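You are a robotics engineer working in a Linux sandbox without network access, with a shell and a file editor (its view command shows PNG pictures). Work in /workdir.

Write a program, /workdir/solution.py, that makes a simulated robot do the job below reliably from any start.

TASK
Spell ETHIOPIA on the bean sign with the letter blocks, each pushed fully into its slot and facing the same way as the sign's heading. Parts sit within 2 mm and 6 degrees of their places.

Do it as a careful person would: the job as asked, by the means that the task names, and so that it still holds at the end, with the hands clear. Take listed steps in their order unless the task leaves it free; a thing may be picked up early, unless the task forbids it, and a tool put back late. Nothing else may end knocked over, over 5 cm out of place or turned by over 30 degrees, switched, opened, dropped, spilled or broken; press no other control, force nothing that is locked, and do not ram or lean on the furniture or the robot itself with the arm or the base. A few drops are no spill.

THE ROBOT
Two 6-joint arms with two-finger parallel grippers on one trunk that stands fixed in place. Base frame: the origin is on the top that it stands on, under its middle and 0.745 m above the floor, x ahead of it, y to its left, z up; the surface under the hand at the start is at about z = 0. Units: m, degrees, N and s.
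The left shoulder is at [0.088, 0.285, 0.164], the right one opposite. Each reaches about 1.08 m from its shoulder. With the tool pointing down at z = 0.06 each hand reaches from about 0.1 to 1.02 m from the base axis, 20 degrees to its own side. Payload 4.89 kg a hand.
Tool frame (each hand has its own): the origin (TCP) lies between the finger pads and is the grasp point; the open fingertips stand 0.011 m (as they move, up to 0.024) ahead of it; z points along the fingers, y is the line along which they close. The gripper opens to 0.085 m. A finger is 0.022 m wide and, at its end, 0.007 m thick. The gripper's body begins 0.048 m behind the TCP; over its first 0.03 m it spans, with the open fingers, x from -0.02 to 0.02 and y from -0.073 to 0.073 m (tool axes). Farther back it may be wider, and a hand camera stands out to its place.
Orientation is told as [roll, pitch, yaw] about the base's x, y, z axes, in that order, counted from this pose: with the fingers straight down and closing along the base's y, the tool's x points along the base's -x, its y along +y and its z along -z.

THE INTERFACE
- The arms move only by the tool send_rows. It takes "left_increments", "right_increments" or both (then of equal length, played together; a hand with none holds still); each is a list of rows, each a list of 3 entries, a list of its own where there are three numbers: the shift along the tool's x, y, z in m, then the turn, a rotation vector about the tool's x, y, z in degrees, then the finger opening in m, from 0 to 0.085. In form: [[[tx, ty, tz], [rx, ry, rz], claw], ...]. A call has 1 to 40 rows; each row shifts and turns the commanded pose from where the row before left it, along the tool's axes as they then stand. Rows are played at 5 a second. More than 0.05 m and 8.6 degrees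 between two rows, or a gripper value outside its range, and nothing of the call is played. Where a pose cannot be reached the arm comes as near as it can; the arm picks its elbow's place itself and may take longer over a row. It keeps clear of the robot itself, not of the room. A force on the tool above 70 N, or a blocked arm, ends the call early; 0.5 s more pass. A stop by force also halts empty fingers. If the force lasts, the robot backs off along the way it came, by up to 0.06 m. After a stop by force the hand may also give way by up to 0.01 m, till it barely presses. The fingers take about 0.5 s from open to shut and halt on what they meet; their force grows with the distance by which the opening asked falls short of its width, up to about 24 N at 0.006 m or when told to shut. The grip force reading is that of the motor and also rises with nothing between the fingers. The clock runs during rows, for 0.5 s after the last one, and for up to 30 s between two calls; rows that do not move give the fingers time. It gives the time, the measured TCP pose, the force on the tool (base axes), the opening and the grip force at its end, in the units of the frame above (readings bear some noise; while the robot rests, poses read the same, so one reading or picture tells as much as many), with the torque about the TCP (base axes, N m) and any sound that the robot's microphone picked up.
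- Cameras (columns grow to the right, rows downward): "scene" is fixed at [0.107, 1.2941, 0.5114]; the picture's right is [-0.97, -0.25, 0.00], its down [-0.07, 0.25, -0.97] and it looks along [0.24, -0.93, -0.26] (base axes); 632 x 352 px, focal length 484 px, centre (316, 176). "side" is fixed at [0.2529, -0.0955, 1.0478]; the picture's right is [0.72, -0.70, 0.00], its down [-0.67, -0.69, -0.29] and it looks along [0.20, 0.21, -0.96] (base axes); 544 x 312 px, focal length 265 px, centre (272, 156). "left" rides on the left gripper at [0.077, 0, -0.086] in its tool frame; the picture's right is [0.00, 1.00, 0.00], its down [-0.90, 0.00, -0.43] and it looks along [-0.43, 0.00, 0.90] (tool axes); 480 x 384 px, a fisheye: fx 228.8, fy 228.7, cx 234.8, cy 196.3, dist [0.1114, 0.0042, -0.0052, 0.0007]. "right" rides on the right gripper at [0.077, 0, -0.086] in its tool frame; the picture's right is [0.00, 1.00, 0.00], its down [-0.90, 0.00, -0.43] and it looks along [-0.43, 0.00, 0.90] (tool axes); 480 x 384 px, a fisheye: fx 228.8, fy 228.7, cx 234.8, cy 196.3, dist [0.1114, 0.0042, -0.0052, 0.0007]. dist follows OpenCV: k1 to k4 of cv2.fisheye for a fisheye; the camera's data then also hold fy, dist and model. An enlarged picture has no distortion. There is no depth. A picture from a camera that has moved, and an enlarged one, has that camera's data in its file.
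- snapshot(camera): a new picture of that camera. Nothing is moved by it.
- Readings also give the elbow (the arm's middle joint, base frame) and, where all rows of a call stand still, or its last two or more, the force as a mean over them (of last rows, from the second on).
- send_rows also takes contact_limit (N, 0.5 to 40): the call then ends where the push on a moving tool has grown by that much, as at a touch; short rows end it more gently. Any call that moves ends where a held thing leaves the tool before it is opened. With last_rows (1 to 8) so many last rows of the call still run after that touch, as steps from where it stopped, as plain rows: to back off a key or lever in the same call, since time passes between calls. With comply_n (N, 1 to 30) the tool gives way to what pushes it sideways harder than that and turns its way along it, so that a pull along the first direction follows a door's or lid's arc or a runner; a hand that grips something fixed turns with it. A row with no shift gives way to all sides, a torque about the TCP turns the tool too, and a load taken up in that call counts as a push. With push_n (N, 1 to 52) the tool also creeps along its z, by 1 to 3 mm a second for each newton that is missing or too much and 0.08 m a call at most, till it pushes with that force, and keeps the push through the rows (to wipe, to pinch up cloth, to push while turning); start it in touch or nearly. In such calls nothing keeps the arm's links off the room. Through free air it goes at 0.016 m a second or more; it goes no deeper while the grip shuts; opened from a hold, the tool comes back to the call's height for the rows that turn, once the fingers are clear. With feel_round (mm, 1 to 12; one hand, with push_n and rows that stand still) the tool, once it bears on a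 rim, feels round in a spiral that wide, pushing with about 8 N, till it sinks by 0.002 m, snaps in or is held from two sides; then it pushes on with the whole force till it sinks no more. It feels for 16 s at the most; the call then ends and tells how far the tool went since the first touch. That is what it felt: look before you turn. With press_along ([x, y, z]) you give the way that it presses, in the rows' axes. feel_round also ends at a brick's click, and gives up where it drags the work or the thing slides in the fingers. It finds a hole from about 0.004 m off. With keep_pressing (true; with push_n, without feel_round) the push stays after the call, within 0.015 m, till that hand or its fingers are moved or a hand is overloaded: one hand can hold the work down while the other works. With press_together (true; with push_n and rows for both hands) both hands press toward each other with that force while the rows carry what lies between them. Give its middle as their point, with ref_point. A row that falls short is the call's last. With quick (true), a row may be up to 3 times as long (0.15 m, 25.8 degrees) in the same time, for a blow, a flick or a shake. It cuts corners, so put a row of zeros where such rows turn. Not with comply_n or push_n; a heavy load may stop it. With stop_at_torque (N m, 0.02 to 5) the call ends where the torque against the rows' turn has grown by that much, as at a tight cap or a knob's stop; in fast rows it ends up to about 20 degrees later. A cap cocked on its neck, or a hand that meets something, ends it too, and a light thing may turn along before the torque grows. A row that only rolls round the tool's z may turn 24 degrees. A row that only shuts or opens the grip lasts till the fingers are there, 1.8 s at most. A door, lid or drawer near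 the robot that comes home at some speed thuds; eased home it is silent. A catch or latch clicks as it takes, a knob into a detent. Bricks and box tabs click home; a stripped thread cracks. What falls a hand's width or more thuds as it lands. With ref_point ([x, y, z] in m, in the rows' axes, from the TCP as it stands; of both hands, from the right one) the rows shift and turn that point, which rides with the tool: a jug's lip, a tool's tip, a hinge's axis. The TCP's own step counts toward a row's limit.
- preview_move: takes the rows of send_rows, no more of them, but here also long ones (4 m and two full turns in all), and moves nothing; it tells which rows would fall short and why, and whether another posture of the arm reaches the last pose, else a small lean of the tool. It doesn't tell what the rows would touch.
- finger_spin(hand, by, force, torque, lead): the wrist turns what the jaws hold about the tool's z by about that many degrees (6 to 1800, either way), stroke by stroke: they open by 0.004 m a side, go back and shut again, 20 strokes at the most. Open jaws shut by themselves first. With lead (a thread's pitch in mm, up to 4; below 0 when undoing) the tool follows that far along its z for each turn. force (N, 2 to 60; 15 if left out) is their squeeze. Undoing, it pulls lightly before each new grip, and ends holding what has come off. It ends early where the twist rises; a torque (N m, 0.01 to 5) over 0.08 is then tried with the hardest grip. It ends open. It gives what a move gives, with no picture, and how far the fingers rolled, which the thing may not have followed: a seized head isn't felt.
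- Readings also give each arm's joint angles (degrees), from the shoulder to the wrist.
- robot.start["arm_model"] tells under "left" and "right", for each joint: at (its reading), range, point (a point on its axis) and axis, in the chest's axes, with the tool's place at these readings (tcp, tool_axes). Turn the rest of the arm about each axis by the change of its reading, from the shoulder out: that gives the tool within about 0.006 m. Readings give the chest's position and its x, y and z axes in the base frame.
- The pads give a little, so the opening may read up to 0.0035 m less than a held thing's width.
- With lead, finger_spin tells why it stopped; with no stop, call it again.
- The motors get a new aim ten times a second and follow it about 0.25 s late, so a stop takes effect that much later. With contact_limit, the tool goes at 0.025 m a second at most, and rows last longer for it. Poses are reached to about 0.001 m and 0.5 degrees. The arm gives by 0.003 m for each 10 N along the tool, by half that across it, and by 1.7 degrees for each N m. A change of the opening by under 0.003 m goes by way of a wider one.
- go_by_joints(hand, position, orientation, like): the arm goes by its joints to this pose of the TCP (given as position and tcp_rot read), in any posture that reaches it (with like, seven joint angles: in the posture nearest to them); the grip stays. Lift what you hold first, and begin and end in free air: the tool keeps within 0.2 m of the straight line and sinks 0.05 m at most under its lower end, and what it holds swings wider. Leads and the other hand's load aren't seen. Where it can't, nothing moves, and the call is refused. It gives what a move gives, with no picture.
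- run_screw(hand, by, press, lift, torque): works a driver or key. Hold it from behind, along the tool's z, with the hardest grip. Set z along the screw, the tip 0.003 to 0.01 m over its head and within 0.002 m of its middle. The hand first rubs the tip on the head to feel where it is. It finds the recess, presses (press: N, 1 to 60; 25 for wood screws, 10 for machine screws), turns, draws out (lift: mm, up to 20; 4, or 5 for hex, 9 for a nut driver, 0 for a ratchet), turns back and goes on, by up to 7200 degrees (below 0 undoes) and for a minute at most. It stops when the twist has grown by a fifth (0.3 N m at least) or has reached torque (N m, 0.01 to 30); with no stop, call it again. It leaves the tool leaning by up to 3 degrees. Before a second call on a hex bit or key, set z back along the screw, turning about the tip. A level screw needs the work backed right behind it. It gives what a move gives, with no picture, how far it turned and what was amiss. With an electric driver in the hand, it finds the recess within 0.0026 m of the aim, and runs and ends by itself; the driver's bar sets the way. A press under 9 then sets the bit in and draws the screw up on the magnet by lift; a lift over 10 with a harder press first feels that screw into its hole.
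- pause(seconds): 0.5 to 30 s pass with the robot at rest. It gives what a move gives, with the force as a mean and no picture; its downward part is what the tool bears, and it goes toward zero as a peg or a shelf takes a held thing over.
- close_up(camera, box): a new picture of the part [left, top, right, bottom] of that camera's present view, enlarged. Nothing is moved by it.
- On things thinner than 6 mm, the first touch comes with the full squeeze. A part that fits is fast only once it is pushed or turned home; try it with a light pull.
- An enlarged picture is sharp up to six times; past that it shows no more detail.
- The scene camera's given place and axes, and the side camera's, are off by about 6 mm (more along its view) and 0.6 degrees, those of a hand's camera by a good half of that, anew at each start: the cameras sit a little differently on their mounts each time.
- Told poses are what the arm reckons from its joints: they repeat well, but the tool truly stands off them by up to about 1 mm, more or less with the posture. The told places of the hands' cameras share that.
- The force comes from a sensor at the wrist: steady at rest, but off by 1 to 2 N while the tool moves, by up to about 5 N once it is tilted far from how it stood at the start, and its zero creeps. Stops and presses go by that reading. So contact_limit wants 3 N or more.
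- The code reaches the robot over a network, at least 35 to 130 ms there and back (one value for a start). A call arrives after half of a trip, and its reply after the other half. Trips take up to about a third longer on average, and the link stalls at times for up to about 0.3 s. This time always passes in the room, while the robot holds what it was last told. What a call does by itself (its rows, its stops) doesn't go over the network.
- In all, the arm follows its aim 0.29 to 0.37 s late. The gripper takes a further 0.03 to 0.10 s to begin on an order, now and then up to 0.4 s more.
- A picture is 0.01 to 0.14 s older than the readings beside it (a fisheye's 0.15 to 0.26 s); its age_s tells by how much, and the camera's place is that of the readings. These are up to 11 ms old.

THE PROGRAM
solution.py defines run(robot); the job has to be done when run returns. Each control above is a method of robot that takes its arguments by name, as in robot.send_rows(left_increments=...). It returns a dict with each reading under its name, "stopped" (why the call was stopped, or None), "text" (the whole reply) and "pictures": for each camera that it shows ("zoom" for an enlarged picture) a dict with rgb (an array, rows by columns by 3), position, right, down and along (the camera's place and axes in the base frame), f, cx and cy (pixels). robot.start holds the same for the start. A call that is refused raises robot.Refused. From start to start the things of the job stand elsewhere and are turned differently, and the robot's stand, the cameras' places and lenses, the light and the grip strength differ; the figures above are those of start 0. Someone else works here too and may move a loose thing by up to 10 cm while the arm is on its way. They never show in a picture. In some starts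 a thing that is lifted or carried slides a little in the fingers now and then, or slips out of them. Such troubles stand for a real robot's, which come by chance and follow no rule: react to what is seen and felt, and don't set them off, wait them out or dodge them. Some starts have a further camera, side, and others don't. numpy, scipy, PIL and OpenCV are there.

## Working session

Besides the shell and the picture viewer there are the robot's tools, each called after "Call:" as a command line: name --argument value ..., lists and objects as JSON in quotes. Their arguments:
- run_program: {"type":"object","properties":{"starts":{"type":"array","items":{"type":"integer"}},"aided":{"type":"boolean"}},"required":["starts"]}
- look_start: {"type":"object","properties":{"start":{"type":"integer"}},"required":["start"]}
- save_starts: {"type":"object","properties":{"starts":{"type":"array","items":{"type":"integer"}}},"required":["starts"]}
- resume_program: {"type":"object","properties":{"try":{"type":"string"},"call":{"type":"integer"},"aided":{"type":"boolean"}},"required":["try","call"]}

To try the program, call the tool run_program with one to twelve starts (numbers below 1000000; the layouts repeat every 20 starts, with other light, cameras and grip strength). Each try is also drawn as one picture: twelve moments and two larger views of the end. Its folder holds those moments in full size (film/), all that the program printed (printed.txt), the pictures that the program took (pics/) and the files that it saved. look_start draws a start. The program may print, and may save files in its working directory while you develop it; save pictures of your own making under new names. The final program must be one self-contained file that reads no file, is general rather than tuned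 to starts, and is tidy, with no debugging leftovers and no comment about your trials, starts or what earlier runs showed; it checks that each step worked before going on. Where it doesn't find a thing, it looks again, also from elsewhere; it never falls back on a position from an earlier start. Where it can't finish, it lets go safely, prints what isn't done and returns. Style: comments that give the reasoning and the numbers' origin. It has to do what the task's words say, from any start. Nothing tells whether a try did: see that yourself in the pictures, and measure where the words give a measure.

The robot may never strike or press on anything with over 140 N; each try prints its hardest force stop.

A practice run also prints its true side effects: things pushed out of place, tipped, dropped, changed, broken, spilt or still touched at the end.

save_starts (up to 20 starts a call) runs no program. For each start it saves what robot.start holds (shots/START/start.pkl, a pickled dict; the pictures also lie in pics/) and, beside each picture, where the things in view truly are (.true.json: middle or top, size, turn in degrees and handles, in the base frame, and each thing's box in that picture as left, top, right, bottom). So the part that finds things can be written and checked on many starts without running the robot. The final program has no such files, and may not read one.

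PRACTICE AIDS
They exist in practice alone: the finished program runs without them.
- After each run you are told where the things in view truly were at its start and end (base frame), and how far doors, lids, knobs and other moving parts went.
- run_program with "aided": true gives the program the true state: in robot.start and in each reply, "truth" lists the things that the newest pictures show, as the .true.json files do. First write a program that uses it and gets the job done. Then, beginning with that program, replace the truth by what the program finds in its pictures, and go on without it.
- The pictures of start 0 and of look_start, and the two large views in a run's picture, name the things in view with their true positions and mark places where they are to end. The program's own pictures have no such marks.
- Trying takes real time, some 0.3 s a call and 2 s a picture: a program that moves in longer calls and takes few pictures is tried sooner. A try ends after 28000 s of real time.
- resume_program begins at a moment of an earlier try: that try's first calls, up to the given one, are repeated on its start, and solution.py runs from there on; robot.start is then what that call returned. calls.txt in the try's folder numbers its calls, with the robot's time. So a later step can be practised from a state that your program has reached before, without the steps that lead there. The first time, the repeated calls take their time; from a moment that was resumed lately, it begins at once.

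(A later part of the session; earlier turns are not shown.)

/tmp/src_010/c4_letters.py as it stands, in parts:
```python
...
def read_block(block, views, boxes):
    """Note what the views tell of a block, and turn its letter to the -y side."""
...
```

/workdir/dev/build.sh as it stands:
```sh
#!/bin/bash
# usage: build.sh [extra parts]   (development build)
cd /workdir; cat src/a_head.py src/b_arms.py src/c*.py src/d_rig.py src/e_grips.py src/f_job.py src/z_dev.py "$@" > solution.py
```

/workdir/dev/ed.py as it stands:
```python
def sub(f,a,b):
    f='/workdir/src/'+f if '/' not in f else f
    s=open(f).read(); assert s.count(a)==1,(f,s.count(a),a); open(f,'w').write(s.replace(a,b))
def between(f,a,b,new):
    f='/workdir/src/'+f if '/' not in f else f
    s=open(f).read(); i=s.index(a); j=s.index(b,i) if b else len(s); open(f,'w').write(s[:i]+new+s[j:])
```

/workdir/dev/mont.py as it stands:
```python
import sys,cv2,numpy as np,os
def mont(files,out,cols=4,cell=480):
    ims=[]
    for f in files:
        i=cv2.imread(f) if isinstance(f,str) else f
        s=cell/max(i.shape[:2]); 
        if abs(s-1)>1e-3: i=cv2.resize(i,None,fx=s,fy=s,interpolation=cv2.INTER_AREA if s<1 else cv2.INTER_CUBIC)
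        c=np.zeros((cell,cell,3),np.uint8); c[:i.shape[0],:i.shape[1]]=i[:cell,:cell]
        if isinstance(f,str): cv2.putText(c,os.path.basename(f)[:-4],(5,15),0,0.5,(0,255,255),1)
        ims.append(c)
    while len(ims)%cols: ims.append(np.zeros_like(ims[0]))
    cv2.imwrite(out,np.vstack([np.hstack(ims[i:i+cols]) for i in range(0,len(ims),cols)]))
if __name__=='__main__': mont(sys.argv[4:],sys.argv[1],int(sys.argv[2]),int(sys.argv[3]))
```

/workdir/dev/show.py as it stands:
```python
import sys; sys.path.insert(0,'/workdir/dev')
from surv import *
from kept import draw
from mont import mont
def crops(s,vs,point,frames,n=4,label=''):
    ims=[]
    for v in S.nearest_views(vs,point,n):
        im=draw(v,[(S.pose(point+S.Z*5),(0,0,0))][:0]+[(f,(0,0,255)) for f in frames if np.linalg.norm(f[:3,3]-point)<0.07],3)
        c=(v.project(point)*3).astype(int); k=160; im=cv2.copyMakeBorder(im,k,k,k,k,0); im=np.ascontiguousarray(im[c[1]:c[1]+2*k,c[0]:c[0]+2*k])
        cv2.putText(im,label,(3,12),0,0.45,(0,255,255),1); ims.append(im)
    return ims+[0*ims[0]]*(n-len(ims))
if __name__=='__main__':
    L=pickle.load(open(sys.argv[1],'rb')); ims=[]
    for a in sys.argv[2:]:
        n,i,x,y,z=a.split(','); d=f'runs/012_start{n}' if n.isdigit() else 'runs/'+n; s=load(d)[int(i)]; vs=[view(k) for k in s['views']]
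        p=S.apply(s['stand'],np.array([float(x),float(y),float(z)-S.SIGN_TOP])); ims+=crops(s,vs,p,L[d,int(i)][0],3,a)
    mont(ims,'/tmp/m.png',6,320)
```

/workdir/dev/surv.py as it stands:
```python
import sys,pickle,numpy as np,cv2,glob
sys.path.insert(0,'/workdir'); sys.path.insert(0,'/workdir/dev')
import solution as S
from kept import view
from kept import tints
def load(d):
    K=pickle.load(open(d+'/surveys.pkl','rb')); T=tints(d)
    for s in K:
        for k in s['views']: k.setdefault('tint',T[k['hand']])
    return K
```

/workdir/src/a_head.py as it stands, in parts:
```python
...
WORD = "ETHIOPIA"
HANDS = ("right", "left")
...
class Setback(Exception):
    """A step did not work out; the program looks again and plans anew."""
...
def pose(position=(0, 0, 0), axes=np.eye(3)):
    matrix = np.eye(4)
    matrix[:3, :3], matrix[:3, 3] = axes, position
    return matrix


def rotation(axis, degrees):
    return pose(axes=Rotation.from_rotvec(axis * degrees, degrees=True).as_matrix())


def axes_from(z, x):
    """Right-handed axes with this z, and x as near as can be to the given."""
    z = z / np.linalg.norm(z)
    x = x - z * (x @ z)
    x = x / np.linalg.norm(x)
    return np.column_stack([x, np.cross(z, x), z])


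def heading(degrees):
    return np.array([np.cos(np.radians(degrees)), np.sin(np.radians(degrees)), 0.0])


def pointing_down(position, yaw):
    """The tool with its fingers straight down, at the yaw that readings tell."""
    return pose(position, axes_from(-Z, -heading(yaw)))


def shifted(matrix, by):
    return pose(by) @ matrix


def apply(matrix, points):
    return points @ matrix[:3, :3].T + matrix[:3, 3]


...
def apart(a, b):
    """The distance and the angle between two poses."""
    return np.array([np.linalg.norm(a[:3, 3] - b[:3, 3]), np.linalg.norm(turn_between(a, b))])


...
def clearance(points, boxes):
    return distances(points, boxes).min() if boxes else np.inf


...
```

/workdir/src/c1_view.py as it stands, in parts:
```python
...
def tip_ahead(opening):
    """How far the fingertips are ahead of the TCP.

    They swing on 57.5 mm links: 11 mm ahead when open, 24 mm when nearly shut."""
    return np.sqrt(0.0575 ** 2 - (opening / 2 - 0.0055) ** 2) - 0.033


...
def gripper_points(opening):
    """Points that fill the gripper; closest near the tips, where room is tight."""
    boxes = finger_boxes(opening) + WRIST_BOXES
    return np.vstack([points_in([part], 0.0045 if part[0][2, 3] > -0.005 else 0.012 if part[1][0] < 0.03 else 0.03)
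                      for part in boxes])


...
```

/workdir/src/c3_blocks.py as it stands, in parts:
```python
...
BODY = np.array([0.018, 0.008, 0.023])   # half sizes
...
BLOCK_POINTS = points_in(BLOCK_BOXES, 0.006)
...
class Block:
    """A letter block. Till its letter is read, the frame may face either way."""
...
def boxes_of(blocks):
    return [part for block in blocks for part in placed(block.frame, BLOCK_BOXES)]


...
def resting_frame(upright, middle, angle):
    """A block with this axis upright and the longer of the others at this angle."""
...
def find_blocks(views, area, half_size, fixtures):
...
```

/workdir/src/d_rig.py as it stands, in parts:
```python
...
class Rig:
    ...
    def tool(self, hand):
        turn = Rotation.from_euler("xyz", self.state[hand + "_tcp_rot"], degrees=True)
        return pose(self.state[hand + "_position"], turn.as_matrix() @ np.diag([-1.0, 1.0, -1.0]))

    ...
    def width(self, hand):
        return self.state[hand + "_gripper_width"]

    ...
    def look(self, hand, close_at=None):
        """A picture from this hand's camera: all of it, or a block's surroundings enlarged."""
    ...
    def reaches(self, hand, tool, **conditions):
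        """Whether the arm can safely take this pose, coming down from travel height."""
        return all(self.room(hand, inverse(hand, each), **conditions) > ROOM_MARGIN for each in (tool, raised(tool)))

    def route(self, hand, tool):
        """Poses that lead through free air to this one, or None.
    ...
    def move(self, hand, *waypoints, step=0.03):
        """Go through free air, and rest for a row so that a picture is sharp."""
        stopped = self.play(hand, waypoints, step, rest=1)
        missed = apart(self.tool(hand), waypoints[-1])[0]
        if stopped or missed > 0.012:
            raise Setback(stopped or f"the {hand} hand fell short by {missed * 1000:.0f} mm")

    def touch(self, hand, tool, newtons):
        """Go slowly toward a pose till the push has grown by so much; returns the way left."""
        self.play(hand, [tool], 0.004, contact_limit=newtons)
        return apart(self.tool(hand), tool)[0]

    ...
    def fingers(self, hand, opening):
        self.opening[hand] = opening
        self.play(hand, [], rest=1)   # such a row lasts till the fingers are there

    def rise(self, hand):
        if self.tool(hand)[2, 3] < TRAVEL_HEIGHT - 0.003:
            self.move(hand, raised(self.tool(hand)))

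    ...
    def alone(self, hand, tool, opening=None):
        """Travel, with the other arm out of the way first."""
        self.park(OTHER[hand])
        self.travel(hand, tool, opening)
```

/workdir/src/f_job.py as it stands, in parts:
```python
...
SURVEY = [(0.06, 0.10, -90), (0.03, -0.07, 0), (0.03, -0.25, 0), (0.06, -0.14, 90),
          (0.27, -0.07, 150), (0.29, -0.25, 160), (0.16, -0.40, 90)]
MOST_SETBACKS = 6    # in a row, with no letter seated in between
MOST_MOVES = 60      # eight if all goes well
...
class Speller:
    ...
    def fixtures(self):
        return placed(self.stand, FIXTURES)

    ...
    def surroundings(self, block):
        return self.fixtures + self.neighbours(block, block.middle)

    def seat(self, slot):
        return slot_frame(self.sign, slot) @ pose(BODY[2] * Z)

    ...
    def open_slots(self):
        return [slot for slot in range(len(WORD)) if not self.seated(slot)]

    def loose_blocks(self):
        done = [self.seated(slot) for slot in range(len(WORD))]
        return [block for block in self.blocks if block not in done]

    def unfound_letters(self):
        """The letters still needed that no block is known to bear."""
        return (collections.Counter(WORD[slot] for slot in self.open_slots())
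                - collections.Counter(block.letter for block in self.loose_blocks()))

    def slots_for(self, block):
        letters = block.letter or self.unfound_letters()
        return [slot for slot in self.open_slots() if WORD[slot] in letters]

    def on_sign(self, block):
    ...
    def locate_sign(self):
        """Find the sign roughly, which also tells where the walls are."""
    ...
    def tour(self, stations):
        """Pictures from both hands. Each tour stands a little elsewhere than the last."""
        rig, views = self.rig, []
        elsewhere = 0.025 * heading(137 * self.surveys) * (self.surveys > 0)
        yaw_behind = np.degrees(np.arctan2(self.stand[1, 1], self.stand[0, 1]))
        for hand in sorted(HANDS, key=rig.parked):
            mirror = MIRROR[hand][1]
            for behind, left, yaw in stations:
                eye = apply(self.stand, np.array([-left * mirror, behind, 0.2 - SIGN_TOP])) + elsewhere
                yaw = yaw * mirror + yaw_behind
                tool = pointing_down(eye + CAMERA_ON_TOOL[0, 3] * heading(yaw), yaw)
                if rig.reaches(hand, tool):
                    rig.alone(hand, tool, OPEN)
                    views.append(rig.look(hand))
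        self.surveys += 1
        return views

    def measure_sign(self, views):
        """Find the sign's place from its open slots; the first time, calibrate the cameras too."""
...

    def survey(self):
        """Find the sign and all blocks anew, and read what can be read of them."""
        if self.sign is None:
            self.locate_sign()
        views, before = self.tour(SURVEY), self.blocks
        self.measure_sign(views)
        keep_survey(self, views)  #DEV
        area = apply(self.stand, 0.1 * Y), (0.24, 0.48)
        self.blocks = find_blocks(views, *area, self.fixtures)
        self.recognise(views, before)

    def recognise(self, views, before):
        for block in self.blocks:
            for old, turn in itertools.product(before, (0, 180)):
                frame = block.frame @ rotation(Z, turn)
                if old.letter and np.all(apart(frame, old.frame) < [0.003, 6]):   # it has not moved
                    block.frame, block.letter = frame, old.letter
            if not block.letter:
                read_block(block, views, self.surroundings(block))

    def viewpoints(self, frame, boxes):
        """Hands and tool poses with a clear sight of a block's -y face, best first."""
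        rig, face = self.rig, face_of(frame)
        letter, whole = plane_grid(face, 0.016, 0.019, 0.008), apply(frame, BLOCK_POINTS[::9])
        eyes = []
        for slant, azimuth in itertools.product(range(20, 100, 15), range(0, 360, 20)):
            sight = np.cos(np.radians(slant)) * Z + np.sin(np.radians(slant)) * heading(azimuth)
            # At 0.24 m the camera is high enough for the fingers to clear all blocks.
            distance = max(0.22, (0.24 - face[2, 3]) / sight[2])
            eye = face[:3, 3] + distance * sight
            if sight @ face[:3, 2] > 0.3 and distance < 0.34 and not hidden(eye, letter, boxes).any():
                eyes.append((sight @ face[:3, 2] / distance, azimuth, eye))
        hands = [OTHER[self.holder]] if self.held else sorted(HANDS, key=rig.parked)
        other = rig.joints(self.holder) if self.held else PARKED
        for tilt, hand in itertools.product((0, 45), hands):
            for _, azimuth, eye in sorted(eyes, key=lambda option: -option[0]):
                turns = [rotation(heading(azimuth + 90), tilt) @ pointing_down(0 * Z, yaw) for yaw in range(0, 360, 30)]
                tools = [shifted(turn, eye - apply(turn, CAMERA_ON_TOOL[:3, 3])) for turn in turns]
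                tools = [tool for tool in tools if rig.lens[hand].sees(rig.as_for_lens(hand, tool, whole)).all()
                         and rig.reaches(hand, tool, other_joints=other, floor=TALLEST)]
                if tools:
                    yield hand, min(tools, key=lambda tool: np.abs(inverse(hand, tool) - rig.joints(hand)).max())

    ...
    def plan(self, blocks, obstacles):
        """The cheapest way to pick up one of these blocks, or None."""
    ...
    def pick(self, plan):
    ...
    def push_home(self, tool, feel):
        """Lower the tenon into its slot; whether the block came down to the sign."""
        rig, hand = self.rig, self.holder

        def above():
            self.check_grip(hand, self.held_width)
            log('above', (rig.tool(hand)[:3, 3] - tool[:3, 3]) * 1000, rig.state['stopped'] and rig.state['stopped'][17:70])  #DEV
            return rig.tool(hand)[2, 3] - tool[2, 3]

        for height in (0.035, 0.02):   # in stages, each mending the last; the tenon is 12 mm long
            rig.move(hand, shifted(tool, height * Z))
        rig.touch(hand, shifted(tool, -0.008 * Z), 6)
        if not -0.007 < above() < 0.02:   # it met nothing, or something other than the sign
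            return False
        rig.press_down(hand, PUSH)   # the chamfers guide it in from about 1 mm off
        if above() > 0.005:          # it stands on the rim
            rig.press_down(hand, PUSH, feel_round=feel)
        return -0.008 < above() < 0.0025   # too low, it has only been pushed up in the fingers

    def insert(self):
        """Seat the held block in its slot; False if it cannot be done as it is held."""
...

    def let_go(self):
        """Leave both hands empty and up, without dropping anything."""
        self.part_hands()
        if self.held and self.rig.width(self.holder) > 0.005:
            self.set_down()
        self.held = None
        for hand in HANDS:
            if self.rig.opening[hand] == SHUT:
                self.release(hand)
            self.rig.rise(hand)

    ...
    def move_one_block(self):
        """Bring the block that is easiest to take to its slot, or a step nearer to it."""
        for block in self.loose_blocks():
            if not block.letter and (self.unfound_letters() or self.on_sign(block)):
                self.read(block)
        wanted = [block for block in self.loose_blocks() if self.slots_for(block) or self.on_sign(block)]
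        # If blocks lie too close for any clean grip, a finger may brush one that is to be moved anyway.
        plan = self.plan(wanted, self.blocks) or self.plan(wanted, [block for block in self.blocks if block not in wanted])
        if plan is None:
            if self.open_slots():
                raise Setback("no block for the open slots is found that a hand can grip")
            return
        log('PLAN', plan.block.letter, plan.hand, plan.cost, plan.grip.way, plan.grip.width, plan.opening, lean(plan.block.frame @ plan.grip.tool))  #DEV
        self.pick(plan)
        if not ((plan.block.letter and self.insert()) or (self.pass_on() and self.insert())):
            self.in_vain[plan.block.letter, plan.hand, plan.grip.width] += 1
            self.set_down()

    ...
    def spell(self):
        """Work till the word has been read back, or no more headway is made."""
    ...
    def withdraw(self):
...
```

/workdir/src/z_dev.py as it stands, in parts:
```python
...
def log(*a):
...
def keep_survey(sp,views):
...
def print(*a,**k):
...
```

```bash
cd /workdir; python dev/show.py /tmp/found.pkl 8,5,-0.008,-0.027,0.092 8,5,-0.159,0.145,0.051 14,5,-0.021,0.001,0.074 9,3,-0.078,0.095,0.028; python - <<'EOF'
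import sys; sys.path.insert(0,'/workdir/dev')
from surv import *
s=load('runs/012_start8')[5]
seen=set()
for t in s['truth']:
    if 'letter' in t['name'] and (t['name'],round(t['centre'][0],2)) not in seen:
        seen.add((t['name'],round(t['centre'][0],2)))
        print(t['name'],np.round(S.apply(np.linalg.inv(s['stand']),np.array(t['centre']))+[0,0,S.SIGN_TOP],3),t['tilt'])
EOF
```

```text
letter e block [0.132 0.082 0.02 ] 90
letter t block [0.12  0.201 0.015] 70
letter h block [-0.064  0.     0.074] 0
letter i block [-0.021  0.     0.074] 0
letter o block [-0.17   0.183  0.02 ] 90
letter p block [ 0.065 -0.108  0.008] 90
letter i block [-0.159  0.145  0.051] 26
letter a block [0.151 0.    0.074] 0
letter l block [0.253 0.13  0.045] 0
letter c block [0.161 0.13  0.045] 0
letter n block [-0.023  0.13   0.045] 0
letter k block [-0.162  0.125  0.046] 13
```

View /tmp/m.png

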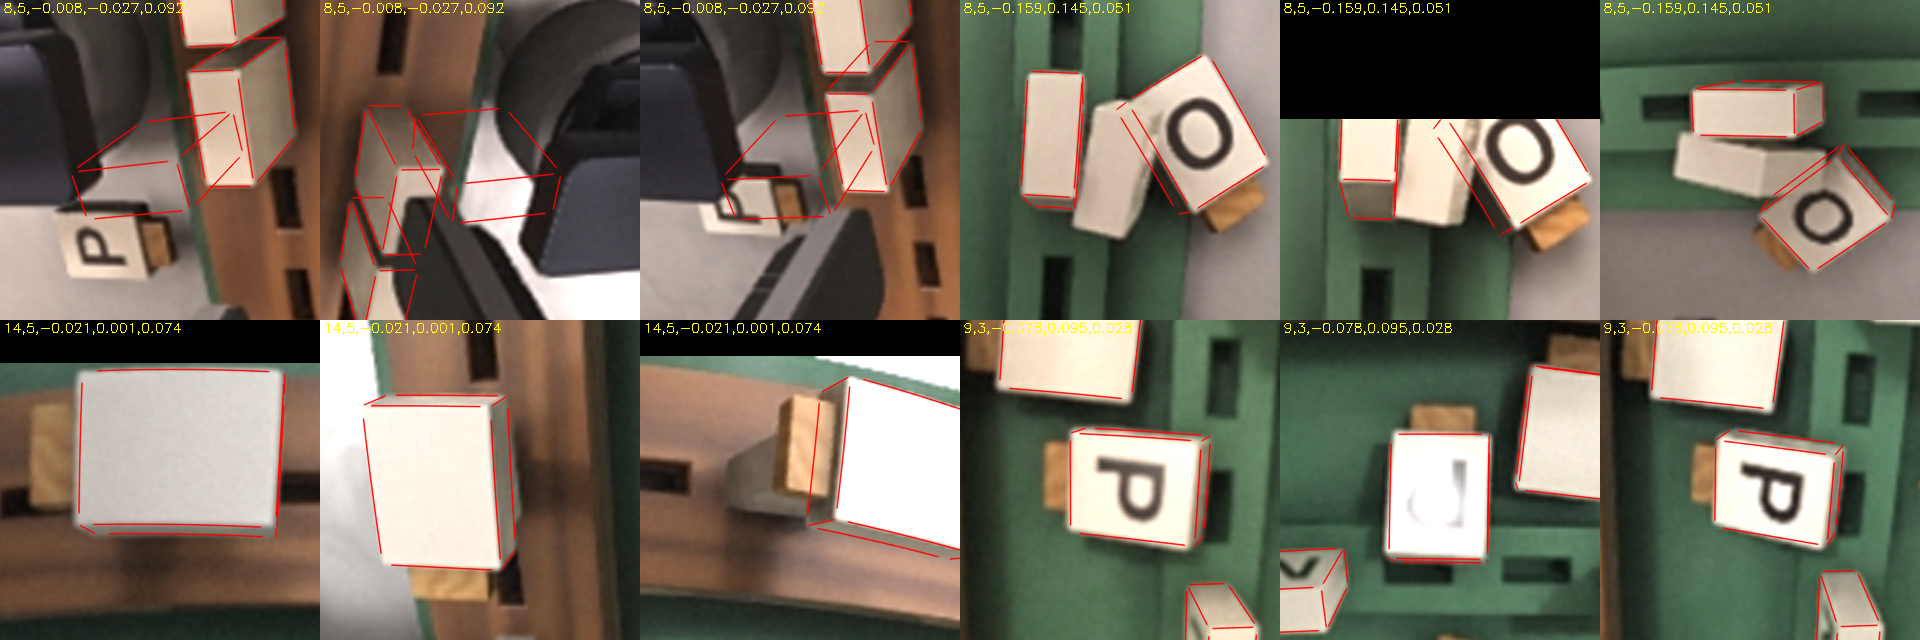

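```bash
cd /workdir; grep -h "no free way\|Looking again" runs/01[12]_*/printed.txt | sort | uniq -c | sort -rn | head -20; cat > dev/t_plan.py <<'EOF'
"""For each saved survey: can the blocks that are off the rack be picked one after the other?"""
import sys,time; sys.path.insert(0,'/workdir/dev')
from surv import *
from multiprocessing import Pool
S.log=lambda *a:None
L=pickle.load(open('/tmp/found.pkl','rb'))
class R:
    def __init__(s,n): s.start=pickle.load(open(f'shots/{n}/start.pkl','rb'))
def one(key):
    d,i=key; s=load(d)[i]; sp=S.Speller(R(int(d.split('start')[1])%20)); sp.sign=sp.stand=s['stand']
    sp.rig.wall=s['stand'][0,3]+0.46; sp.rig.side_wall=min(S.NEAREST_SIDE_WALL,s['stand'][1,3]-0.66)
    tr=[t for t in s['truth'] if 'letter' in t['name']]
    for f in L[key][0]:
        b=S.Block(f); t=min(tr,key=lambda t:np.linalg.norm(S.apply(f,-0.006*S.Z)-t['centre'])); b.letter=t['name'][7].upper(); sp.blocks.append(b)
        if abs(f[2,3]-0.08)<0.002 and f[2,2]>0.99 and f[:3,0]@s['stand'][:3,0]<0: b.frame=f@S.rotation(S.Z,180)
    out=[]
    while True:
        wanted=[b for b in sp.loose_blocks() if sp.slots_for(b) or sp.on_sign(b)]
        if not wanted: break
        p=sp.plan(wanted,sp.blocks); brush=''
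        if p is None: p=sp.plan(wanted,[b for b in sp.blocks if b not in wanted]); brush='!'
        if p is None:
            out.append('STUCK '+' '.join(f"{b.letter}{np.round(S.apply(np.linalg.inv(sp.stand),b.middle)+[0,0,0.057],3).tolist()}" for b in wanted)); break
        out.append(f"{p.block.letter}{brush}{p.cost:.0f}"); sp.blocks.remove(p.block)
    return out
if __name__=='__main__':
    keys=[k for k in L if k[1]]
    for k,o in zip(keys,Pool(2).map(one,keys,1)): print(k[0][-7:],k[1],*o)
EOF
OMP_NUM_THREADS=1 timeout 570 python dev/t_plan.py
```

```text
      5 Looking again: the held block is not to be made out
      1 Looking again: the left fingers are 0 mm apart, not 16
      1 Looking again: stopped in row 6 (left hand): the held thing left the tool; the commanded p
start14 3 O4 H4 A8 T9 I9
start14 5 H4 A6 O6 T9 I9
start14 7 H4 O6 A6 I9 T9
start16 3 E4 T6 P!8 STUCK I[-0.096, 0.081, 0.02] O[0.085, 0.083, 0.031]
start16 5 O6 E8 T!4 P8 STUCK I[-0.095, 0.081, 0.02]
start16 7 O8 E8 T!4 P8 STUCK I[-0.096, 0.081, 0.02]
_start3 3 T6 E4 I6 H5 P9
_start3 5 I6 T4 H4 P9 E8
_start3 7 T4 P9 E8 H!4 I8
_start6 3 I6 E7 T4 I8 A8
_start6 5 I6 E6 T4 I8 A8
_start6 7 E6 T4 I6 A8 I8
_start8 3 P4 T5 O6 E8
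_start8 5 I1 T5 O6 E8 STUCK P[0.065, -0.113, 0.008]
_start8 7 T5 O6 E8 STUCK P[0.065, -0.114, 0.008]
_start9 3 H3 O4 A5 P9 I4
_start9 5 H3 O4 A5 I7 P6
_start9 7 H3 A5 O5 I8 P6
```

```bash
cd /workdir; python dev/show.py /tmp/found.pkl 16,3,-0.096,0.081,0.02 16,3,0.085,0.083,0.031 8,5,0.065,-0.113,0.008 16,7,-0.096,0.081,0.02
```

```text
(no output)
```

View /tmp/m.png

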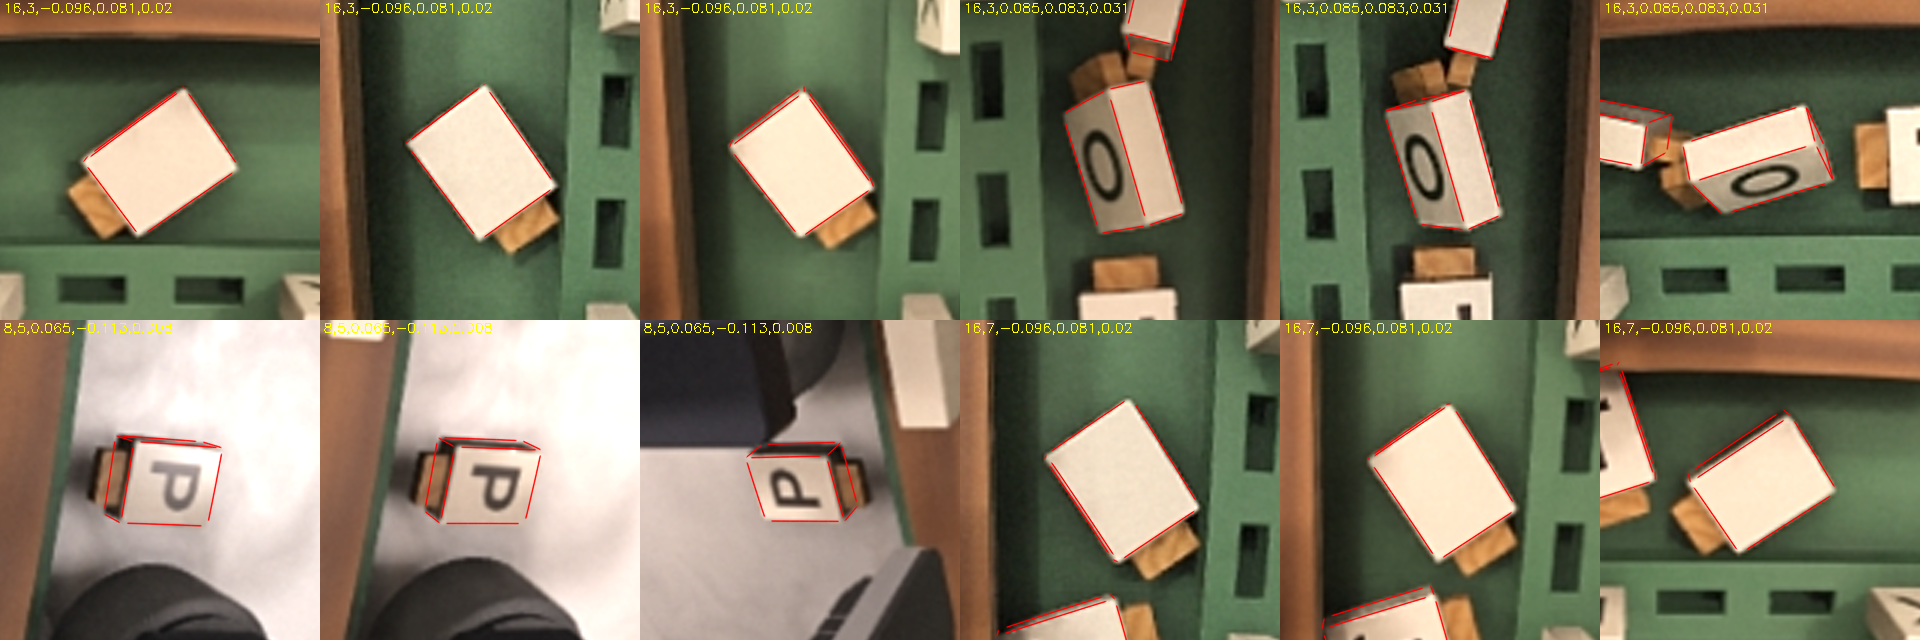

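```bash
cd /workdir; cat dev/t_slide2.py | head -40; python dev/t_slide2.py 'runs/0[01]*' 2>&1 | tail -40 | cut -c1-220
```

```text
import sys,pickle,numpy as np,glob
from scipy.spatial.transform import Rotation as R
def axes(t,fn=None):
    return t['yaw'],t['tilt']
for d in sorted(glob.glob(sys.argv[1])):
  c=pickle.load(open(d+'/calls.pkl','rb')); prev={}; ev=[]; holds=0
  for i,(n,k,r) in enumerate(c):
    if n!='send_rows': continue
    for h in ('left','right'):
        w=r[h+'_gripper_width']; p=np.array(r[h+'_position'])
        if not (0.012<w<0.06) or r[h+'_grasp_force']<12:
            if h in prev and w<0.01: ev.append(f"{i+1}:{h[0]} LOST at z={p[2]:.2f}")
            prev.pop(h,None); continue
        T=R.from_euler('xyz',r[h+'_tcp_rot'],degrees=True).as_matrix()@np.diag([-1,1,-1.])
        b=min((t for t in r['truth'] if 'letter' in t['name']),key=lambda t:np.linalg.norm(t['centre']-p))
        loc=T.T@(b['centre']-p)*1000
        if np.linalg.norm(loc)>80: continue
        holds+=h not in prev
        if h in prev and np.linalg.norm(loc-prev[h][0])>2.0 and not {'push_n','contact_limit'}&set(k):
            dT=np.degrees(R.from_matrix(T@prev[h][2].T).magnitude())
            ev.append(f"{i+1}:{h[0]} w{w*1000:.0f} d={(loc-prev[h][0]).round(0)} g={(-T[2]).round(1)} tilt {prev[h][1]}->{b['tilt']} toolturn {dT:.0f}")
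        prev[h]=loc,b['tilt'],T
  print(d,'holds',holds); print('   '+'\n   '.join(ev))
Traceback (most recent call last):
  File "/workdir/dev/t_slide2.py", line 6, in <module>
    c=pickle.load(open(d+'/calls.pkl','rb')); prev={}; ev=[]; holds=0
                  ~~~~^^^^^^^^^^^^^^^^^^^^^
FileNotFoundError: [Errno 2] No such file or directory: 'runs/002_start4/calls.pkl'
```

```bash
cd /workdir; cat > dev/t_chan.py <<'EOF'
"""Flat blocks at random in the channel / round the board: share that cannot be gripped."""
import sys,time; sys.path.insert(0,'/workdir/dev')
from surv import *
from multiprocessing import Pool
S.log=lambda *a:None
class R:
    def __init__(s,n): s.start=pickle.load(open(f'shots/{n}/start.pkl','rb'))
def one(seed):
    rnd=np.random.default_rng(seed)
    sp=S.Speller(R(0)); stand=S.pose([0.225,0.075,0.057],S.axes_from(S.Z,-S.Y)); sp.sign=sp.stand=stand
    sp.rig.wall=0.225+0.46; sp.rig.side_wall=min(S.NEAREST_SIDE_WALL,0.075-0.66)
    free=rnd.integers(8)
    for k in range(8):
        if k!=free and rnd.random()<0.5: b=S.Block(sp.seat(k)); b.letter=S.WORD[k]; sp.blocks.append(b)
    for k in rnd.choice(12,4,replace=False):
        b=S.Block(stand@S.pose([(k-5.5)*0.046,0.13,0.051-0.057])); b.letter='K'; sp.blocks.append(b)
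    while True:
        up=1 if rnd.random()<0.8 else 0
        behind=rnd.uniform(0.05,0.1); ang=rnd.uniform(0,360)
        p=S.apply(stand,np.array([rnd.uniform(-0.17,0.17),behind,0.012+S.BODY[up]-0.057])); f=S.resting_frame(up,p,ang)@S.rotation(S.Z,180*rnd.integers(2))
        if S.clearance(S.apply(f,S.BLOCK_POINTS),sp.fixtures[:2]+S.boxes_of(sp.blocks))>0.0005: break
    b=S.Block(f); b.letter=S.WORD[free]; sp.blocks.append(b)
    t0=time.time(); p=sp.plan([b],sp.blocks)
    return up,round(behind*1000),round(ang%180),(round(p.cost,1),p.grip.width) if p else None,time.time()-t0
if __name__=='__main__':
    res=Pool(2).map(one,range(int(sys.argv[1])),1)
    print('stuck',sum(r[3] is None for r in res),'of',len(res),'time',np.mean([r[4] for r in res]),len(S.GRIPS))
    print(sorted([r[:3] for r in res if r[3] is None]))
    print(sorted([(r[3],r[2]) for r in res if r[3] and r[3][0]>10]))
EOF
OMP_NUM_THREADS=1 timeout 570 python dev/t_chan.py 100
```

```text
stuck 15 of 100 time 0.10982925653457641 1196
[(0, 57, 70), (1, 65, 141), (1, 66, 62), (1, 68, 50), (1, 68, 55), (1, 68, 140), (1, 70, 41), (1, 70, 123), (1, 72, 31), (1, 74, 136), (1, 75, 64), (1, 79, 52), (1, 79, 56), (1, 79, 115), (1, 84, 119)]
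[((np.float64(10.5), 0.058), 116), ((np.float64(11.4), 0.036), 136), ((np.float64(12.5), 0.058), 119), ((np.float64(12.6), 0.036), 44), ((np.float64(12.7), 0.058), 61), ((np.float64(12.8), 0.058), 58)]
```

```bash
cd /workdir; ls runs; python dev/t_slide2.py 'runs/01[01]*' 2>&1 | grep "holds\|LOST" | cut -c1-160;  python dev/t_slide2.py 'runs/00[89]*' 2>&1 | grep "holds\|LOST" | cut -c1-160
```

```text
002_start4
003_start0
004_start0
005_start0
005_start13
005_start15
005_start17
005_start4
005_start8
006_start0
007_start21
007_start22
007_start23
007_start25
007_start26
007_start27
007_start29
007_start30
007_start31
007_start32
007_start34
007_start36
008_start0
008_start21
009_start0
010_start0
010_start2
010_start21
010_start23
010_start25
010_start38
010_start39
010_start4
011_start13
011_start16
011_start19
011_start2
011_start21
011_start25
011_start4
011_start8
012_start14
012_start16
012_start3
012_start6
012_start8
012_start9
runs/010_start0 holds 15
runs/010_start2 holds 10
runs/010_start21 holds 9
   97:l LOST at z=0.19
   200:l LOST at z=0.23
runs/010_start23 holds 11
runs/010_start25 holds 8
runs/010_start38 holds 10
runs/010_start39 holds 14
   282:l LOST at z=0.20
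runs/010_start4 holds 7
   112:l LOST at z=0.19
runs/011_start13 holds 10
runs/011_start16 holds 13
runs/011_start19 holds 11
runs/011_start2 holds 9
runs/011_start21 holds 10
   150:l LOST at z=0.20
runs/011_start25 holds 8
runs/011_start4 holds 12
runs/011_start8 holds 49
   194:l LOST at z=0.19
runs/008_start0 holds 24
runs/008_start21 holds 24
   97:l LOST at z=0.20
   726:l LOST at z=0.20
    c=pickle.load(open(d+'/calls.pkl','rb')); prev={}; ev=[]; holds=0
```

```bash
cd /workdir; python - <<'EOF'
import sys; sys.path.insert(0,'dev')
from ed import *
sub('f_job.py','''MOST_SETBACKS = 6 ''','''# Further stations for a block that has strayed: in front of the sign, far aside and far back.
OUTSKIRTS = [(-0.11, -0.03, 90), (-0.11, -0.2, 90), (-0.07, -0.38, 60), (0.15, -0.54, 90),
             (0.37, -0.32, 140), (0.37, -0.08, 180)]
MOST_SETBACKS = 6 ''')
between('f_job.py','    def survey(self):','    def viewpoints(','''    def survey(self):
        """Find the sign and all blocks anew, and read what can be read of them."""
        if self.sign is None:
            self.locate_sign()
        self.surveys += 1
        views = self.tour(SURVEY)
        self.measure_sign(views)
        keep_survey(self, views)  #DEV
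        before = self.blocks
        self.take_stock(views, before, (0.24, 0.48))
        if self.unfound_letters().total() > sum(not block.letter for block in self.blocks):
            log('OUTSKIRTS', dict(self.unfound_letters()))  #DEV
            self.take_stock(views + self.tour(OUTSKIRTS), before, (0.34, 0.66))

    def take_stock(self, views, before, half_size):
        """Find the blocks in an area round the board; those that have not moved keep their letters."""
        self.blocks = find_blocks(views, apply(self.stand, 0.1 * Y), half_size, self.fixtures)
        for block in self.blocks:
            for old, turn in itertools.product(before, (0, 180)):
                frame = block.frame @ rotation(Z, turn)
                if old.letter and np.all(apart(frame, old.frame) < [0.003, 6]):
                    block.frame, block.letter = frame, old.letter
            if not block.letter:
                read_block(block, views, self.surroundings(block))
        log('STOCK', ''.join(block.letter or '?' for block in self.blocks))  #DEV

''')
sub('f_job.py','''heading(137 * self.surveys) * (self.surveys > 0)''','''heading(137 * self.surveys) * (self.surveys > 1)''')
sub('f_job.py','''                    views.append(rig.look(hand))
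        self.surveys += 1
''','''                    views.append(rig.look(hand))
''')
sub('f_job.py','''Each tour stands a little elsewhere than the last.''','''Each new survey stands a little elsewhere than the last.''')
sub('f_job.py','''        for height in (0.035, 0.02):   # in stages, each mending the last; the tenon is 12 mm long
            rig.move(hand, shifted(tool, height * Z))
''','''        # In stages, each mending the last; the tenon is 12 mm long. Something unseen may be in the way.
        if rig.touch(hand, shifted(tool, 0.035 * Z), 6) > 0.005:
            log('BLOCKED')  #DEV
            return False
        rig.move(hand, shifted(tool, 0.02 * Z))
''')
sub('f_job.py','''    def let_go(self):''','''    def nudge(self, blocks):
        """Push a block that no grip fits some 30 mm along, off its middle so that it turns."""
        rig, opening = self.rig, 0.004
        for block, hand, yaw, aside, turn in itertools.product(
                blocks, HANDS, range(0, 360, 30), (0.012, -0.012), range(0, 360, 90)):
            own, boxes, way = apply(block.frame, BLOCK_POINTS), self.surroundings(block), heading(yaw)
            height = own[:, 2].min() + 0.005 + tip_ahead(opening)
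            end = block.middle * [1, 1, 0] + aside * heading(yaw + 90) + height * Z
            tools = [pointing_down(end - back * way, yaw + turn) for back in (0.065, 0.04, 0.02, 0)]
            swept = [apply(tool, gripper_points(opening)) for tool in tools]
            if (clearance(own + 0.03 * way + 0.004 * Z, boxes) > 0
                    and min(clearance(np.vstack(swept), boxes), clearance(swept[0], boxes_of([block]))) > 0.003
                    and all(rig.reaches(hand, tool, opening=opening) for tool in tools)):
                log('NUDGE', block.letter, hand, yaw, aside, turn)  #DEV
                rig.alone(hand, tools[0], opening)
                rig.touch(hand, tools[-1], 4)
                rig.move(hand, shifted(rig.tool(hand), -0.008 * way))
                return

    def let_go(self):''')
sub('f_job.py','''            if self.open_slots():
                raise Setback("no block for the open slots is found that a hand can grip")
''','''            if self.open_slots():
                self.nudge(wanted)
                raise Setback("no block for the open slots is found that a hand can grip")
''')
EOF
cat > src/z_drop.py <<'EOF'


def _run(robot):
    """Practice only: scatter some blocks as slips would, then do the job."""
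    _CAP[0]=7; _CAP[1]=1300
    sp=Speller(robot); rig=sp.rig; rnd=np.random.default_rng(int(abs(robot.start['left_position'][0])*1e5))
    sp.survey()
    for _ in range(3):
        try: sp.move_one_block()
        except Setback as e: log('setback',str(e)); sp.let_go(); sp.survey()
    for n in range(3):
        try:
            wanted=[b for b in sp.loose_blocks() if sp.slots_for(b)]
            plan=sp.plan(wanted,sp.blocks)
            if plan is None: break
            sp.pick(plan); hand=plan.hand; sp.blocks.remove(plan.block)
            for _ in range(50):
                behind,side=[(0.065,rnd.uniform(-0.2,0.2)),(rnd.choice([0.05,0.1,0.15]),rnd.uniform(-0.2,0.2)),[(-0.15,0.25),(0.1,0.53),(0.38,0.1),(0.2,-0.5)][rnd.integers(4)]][n]
                p=apply(sp.stand,np.array([side,behind,0])); p[2]=0.195
                t=pointing_down(p,rnd.uniform(-150,150))
                if rig.reaches(hand,t) and rig.route(hand,t): break
            rig.alone(hand,t)
            if n==2: rig.touch(hand,shifted(t,-Z*0.12),3)
            rig.fingers(hand,rig.width(hand)+0.02); sp.held=None; rig.rise(hand)
        except Setback as e:
            log('setback',str(e)); sp.held=None; sp.let_go()
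    done=sp.spell(); sp.withdraw(); print('done',done,sp.open_slots())
EOF
dev/build.sh src/z_drop.py
cat > /tmp/n.py <<'EOF'
import sys; sys.path.insert(0,'/workdir/dev')
import t_chan; from t_chan import *
orig=S.Speller.plan
def plan(sp,bl,ob):
    p=orig(sp,bl,ob)
    if p is None:
        got=[]; S.log=lambda *a: got.append(a)
        sp.rig.alone=sp.rig.touch=sp.rig.move=lambda *a,**k:None
        t0=time.time(); sp.nudge(bl); print(got,round(time.time()-t0,1))
    return p
S.Speller.plan=plan
for s in range(100): one(s)
EOF
OMP_NUM_THREADS=1 python /tmp/n.py
```

```text
[('NUDGE', 'I', 'right', 90, 0.012, 90)] 0.0
[('NUDGE', 'P', 'right', 90, 0.012, 90)] 0.0
[('NUDGE', 'I', 'right', 90, 0.012, 90)] 0.0
[('NUDGE', 'O', 'right', 90, 0.012, 90)] 0.0
[('NUDGE', 'E', 'right', 90, 0.012, 90)] 0.1
[('NUDGE', 'E', 'right', 90, 0.012, 90)] 0.0
[('NUDGE', 'A', 'right', 90, 0.012, 90)] 0.1
[('NUDGE', 'T', 'right', 90, 0.012, 90)] 0.0
[('NUDGE', 'O', 'right', 90, 0.012, 90)] 0.1
[('NUDGE', 'I', 'right', 90, 0.012, 90)] 0.0
[('NUDGE', 'I', 'right', 90, 0.012, 90)] 0.0
[('NUDGE', 'E', 'right', 90, 0.012, 90)] 0.0
[('NUDGE', 'A', 'right', 90, -0.012, 90)] 0.2
[('NUDGE', 'T', 'right', 90, 0.012, 90)] 0.0
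[('NUDGE', 'A', 'right', 90, 0.012, 90)] 0.0
```

Call:
run_program --starts '[0,2,15,17,9,14]' --aided true

```text
start 0: the program ran to its end; ended at 668 s after 346 calls; force stops 0; side effects: none; picture: runs/013_start0/film.png
truly, at the start (base frame, m): letter e block middle [0.517, -0.028, 0.018], turned 50.0 degrees; letter t block middle [0.514, 0.076, 0.018], turned -25.0 degrees; letter h block middle [0.504, 0.26, 0.008], turned -75.0 degrees; letter i block middle [0.348, 0.128, 0.041], turned 161.0 degrees; letter o block middle [0.347, 0.174, 0.041], turned 112.0 degrees; letter p block middle [0.359, 0.307, 0.041], turned 140.0 degrees; letter i block middle [0.515, -0.098, 0.008], turned 101.0 degrees; letter a block middle [0.522, 0.154, 0.008], turned 77.0 degrees; letter c block middle [0.405, -0.136, 0.045], turned -90.0 degrees; letter l block middle [0.405, -0.228, 0.045], turned -90.0 degrees; letter n block middle [0.405, 0.048, 0.045], turned -90.0 degrees; letter k block middle [0.405, 0.186, 0.045], turned -90.0 degrees
truly, at the end (base frame, m): letter e block middle [0.275, 0.175, 0.074], turned -90.0 degrees; letter t block middle [0.275, 0.132, 0.074], turned -90.0 degrees; letter h block middle [0.276, 0.089, 0.074], turned -90.0 degrees; letter i block middle [0.275, 0.047, 0.074], turned -90.0 degrees; letter o block middle [0.275, 0.004, 0.074], turned -90.0 degrees; letter p block middle [0.275, -0.04, 0.074], turned -90.0 degrees; letter i block middle [0.276, -0.083, 0.074], turned -90.0 degrees; letter a block middle [0.275, -0.125, 0.074], turned -90.0 degrees
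done True []
real 1015 cpu 107

start 2: the program ran to its end; ended at 631 s after 313 calls; force stops 0; side effects: none; picture: runs/013_start2/film.png
truly, at the start (base frame, m): letter e block middle [0.407, 0.247, 0.041], turned -52.0 degrees; letter t block middle [0.391, 0.068, 0.041], turned -88.0 degrees; letter h block middle [0.398, -0.109, 0.041], turned -65.0 degrees; letter i block middle [0.405, 0.178, 0.041], turned 45.0 degrees; letter o block middle [0.306, 0.147, 0.041], turned 3.0 degrees; letter p block middle [0.303, 0.009, 0.041], turned 36.0 degrees; letter i block middle [0.382, -0.248, 0.008], turned -135.0 degrees; letter a block middle [0.338, 0.395, 0.029], turned -99.0 degrees; letter l block middle [0.355, -0.178, 0.045], turned -90.0 degrees; letter c block middle [0.355, -0.086, 0.045], turned -90.0 degrees; letter k block middle [0.355, 0.236, 0.045], turned -90.0 degrees; letter n block middle [0.355, 0.098, 0.045], turned -90.0 degrees
truly, at the end (base frame, m): letter e block middle [0.225, 0.225, 0.074], turned -90.0 degrees; letter t block middle [0.225, 0.183, 0.074], turned -90.0 degrees; letter h block middle [0.225, 0.139, 0.074], turned -90.0 degrees; letter i block middle [0.225, 0.096, 0.074], turned -90.0 degrees; letter o block middle [0.225, 0.053, 0.074], turned -90.0 degrees; letter p block middle [0.225, 0.01, 0.074], turned -90.0 degrees; letter i block middle [0.226, -0.033, 0.074], turned -90.0 degrees; letter a block middle [0.225, -0.076, 0.074], turned -90.0 degrees
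done True []
real 932 cpu 106

start 15: the program ran to its end; ended at 785 s after 403 calls; force stops 0; side effects: none; picture: runs/013_start15/film.png
truly, at the start (base frame, m): letter e block middle [0.455, -0.291, 0.041], turned 93.0 degrees; letter t block middle [0.447, -0.234, 0.041], turned 158.0 degrees; letter h block middle [0.496, -0.207, 0.029], turned -127.0 degrees; letter i block middle [0.439, -0.019, 0.041], turned 90.0 degrees; letter o block middle [0.479, 0.076, 0.029], turned 153.0 degrees; letter p block middle [0.345, 0.055, 0.041], turned 46.0 degrees; letter i block middle [0.36, -0.187, 0.041], turned -131.0 degrees; letter a block middle [0.437, 0.307, 0.029], turned -23.0 degrees; letter k block middle [0.405, 0.136, 0.045], turned -90.0 degrees; letter n block middle [0.405, -0.002, 0.045], turned -90.0 degrees; letter l block middle [0.405, -0.278, 0.045], turned -90.0 degrees; green parts board middle [0.335, -0.025, 0.014], turned -90.0 degrees; letter c block middle [0.405, -0.186, 0.045], turned -90.0 degrees; bean sign middle [0.275, -0.025, 0.035], turned -90.0 degrees
truly, at the end (base frame, m): letter e block middle [0.276, 0.127, 0.074], turned -90.0 degrees; letter t block middle [0.275, 0.083, 0.074], turned -90.0 degrees; letter h block middle [0.276, 0.04, 0.074], turned -90.0 degrees; letter i block middle [0.275, -0.003, 0.074], turned -90.0 degrees; letter o block middle [0.276, -0.046, 0.074], turned -90.0 degrees; letter p block middle [0.276, -0.089, 0.074], turned -90.0 degrees; letter i block middle [0.276, -0.132, 0.074], turned -90.0 degrees; letter a block middle [0.276, -0.174, 0.074], turned -90.0 degrees
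Looking again: the I does not go into its slot
done True []
real 1205 cpu 99

start 17: the program ran to its end; ended at 1104 s after 462 calls; force stops 0; side effects: none; picture: runs/013_start17/film.png
truly, at the start (base frame, m): letter e block middle [0.399, -0.185, 0.008], turned -97.0 degrees; letter t block middle [0.26, -0.046, 0.041], turned 16.0 degrees; letter h block middle [0.406, -0.087, 0.018], turned -35.0 degrees; letter i block middle [0.4, 0.087, 0.029], turned 30.0 degrees; letter o block middle [0.259, -0.202, 0.041], turned -117.0 degrees; letter p block middle [0.385, 0.139, 0.029], turned 65.0 degrees; letter i block middle [0.266, -0.005, 0.041], turned 169.0 degrees; letter a block middle [0.226, 0.277, 0.041], turned -3.0 degrees; letter n block middle [0.305, 0.048, 0.045], turned -90.0 degrees; letter k block middle [0.305, 0.186, 0.045], turned -90.0 degrees; letter l block middle [0.305, -0.228, 0.045], turned -90.0 degrees; letter c block middle [0.305, -0.136, 0.045], turned -90.0 degrees; green parts board middle [0.235, 0.025, 0.014], turned -90.0 degrees
truly, at the end (base frame, m): letter e block middle [0.175, 0.176, 0.074], turned -90.0 degrees; letter t block middle [0.175, 0.132, 0.074], turned -90.0 degrees; letter h block middle [0.175, 0.09, 0.074], turned -91.0 degrees; letter i block middle [0.175, 0.046, 0.074], turned -90.0 degrees; letter o block middle [0.175, 0.004, 0.074], turned -90.0 degrees; letter p block middle [0.175, -0.04, 0.074], turned -90.0 degrees; letter i block middle [0.175, -0.083, 0.074], turned -90.0 degrees; letter a block middle [0.176, -0.125, 0.074], turned -90.0 degrees
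Looking again: the right fingers met something on their way to a block
Looking again: the block E is not where it was
Looking again: the right fingers met something on their way to a block
done True []
real 1666 cpu 344

start 9: the program ran to its end; ended at 711 s after 378 calls; force stops 0; side effects: none; picture: runs/013_start9/film.png
truly, at the start (base frame, m): letter e block middle [0.479, 0.188, 0.029], turned -16.0 degrees; letter t block middle [0.357, 0.366, 0.041], turned -137.0 degrees; letter h block middle [0.504, 0.386, 0.029], turned 124.0 degrees; letter i block middle [0.527, 0.115, 0.008], turned -117.0 degrees; letter o block middle [0.36, 0.055, 0.041], turned 142.0 degrees; letter p block middle [0.41, 0.435, 0.029], turned 66.0 degrees; letter i block middle [0.365, 0.209, 0.041], turned -35.0 degrees; letter a block middle [0.345, 0.273, 0.041], turned -11.0 degrees; letter c block middle [0.405, -0.036, 0.045], turned -90.0 degrees; letter n block middle [0.405, 0.148, 0.045], turned -90.0 degrees; letter l block middle [0.405, -0.128, 0.045], turned -90.0 degrees; green parts board middle [0.335, 0.125, 0.014], turned -90.0 degrees; letter k block middle [0.405, 0.286, 0.045], turned -90.0 degrees; bean sign middle [0.275, 0.125, 0.035], turned -90.0 degrees
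truly, at the end (base frame, m): letter e block middle [0.275, 0.275, 0.074], turned -90.0 degrees; letter t block middle [0.275, 0.233, 0.074], turned -90.0 degrees; letter h block middle [0.275, 0.189, 0.074], turned -90.0 degrees; letter i block middle [0.275, 0.017, 0.074], turned -90.0 degrees; letter o block middle [0.275, 0.103, 0.074], turned -90.0 degrees; letter p block middle [0.275, 0.061, 0.074], turned -90.0 degrees; letter i block middle [0.275, 0.147, 0.074], turned -90.0 degrees; letter a block middle [0.275, -0.026, 0.074], turned -90.0 degrees
Looking again: stopped in row 17 (right hand): the held thing left the tool; the commanded
done True []
real 1069 cpu 105

start 14: the program ran to its end; ended at 705 s after 349 calls; force stops 0; side effects: none; picture: runs/013_start14/film.png
truly, at the start (base frame, m): letter e block middle [0.476, 0.215, 0.029], turned 146.0 degrees; letter t block middle [0.492, 0.094, 0.029], turned 133.0 degrees; letter h block middle [0.499, 0.361, 0.008], turned 103.0 degrees; letter i block middle [0.45, -0.044, 0.041], turned -30.0 degrees; letter o block middle [0.442, -0.252, 0.008], turned -7.0 degrees; letter p block middle [0.341, 0.301, 0.041], turned -39.0 degrees; letter i block middle [0.337, -0.195, 0.041], turned 12.0 degrees; letter a block middle [0.449, 0.28, 0.041], turned -19.0 degrees; letter c block middle [0.405, -0.086, 0.045], turned -90.0 degrees; letter l block middle [0.405, -0.178, 0.045], turned -90.0 degrees; letter n block middle [0.405, 0.098, 0.045], turned -90.0 degrees; letter k block middle [0.405, 0.236, 0.045], turned -90.0 degrees; green parts board middle [0.335, 0.075, 0.014], turned -90.0 degrees; bean sign middle [0.275, 0.075, 0.035], turned -90.0 degrees
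truly, at the end (base frame, m): letter e block middle [0.275, 0.225, 0.074], turned -90.0 degrees; letter t block middle [0.275, 0.183, 0.074], turned -90.0 degrees; letter h block middle [0.276, 0.14, 0.074], turned -90.0 degrees; letter i block middle [0.275, 0.096, 0.074], turned -90.0 degrees; letter o block middle [0.275, 0.053, 0.074], turned -90.0 degrees; letter p block middle [0.276, 0.01, 0.074], turned -90.0 degrees; letter i block middle [0.276, -0.032, 0.074], turned -90.0 degrees; letter a block middle [0.276, -0.076, 0.074], turned -90.0 degrees
done True []
real 1052 cpu 112
```

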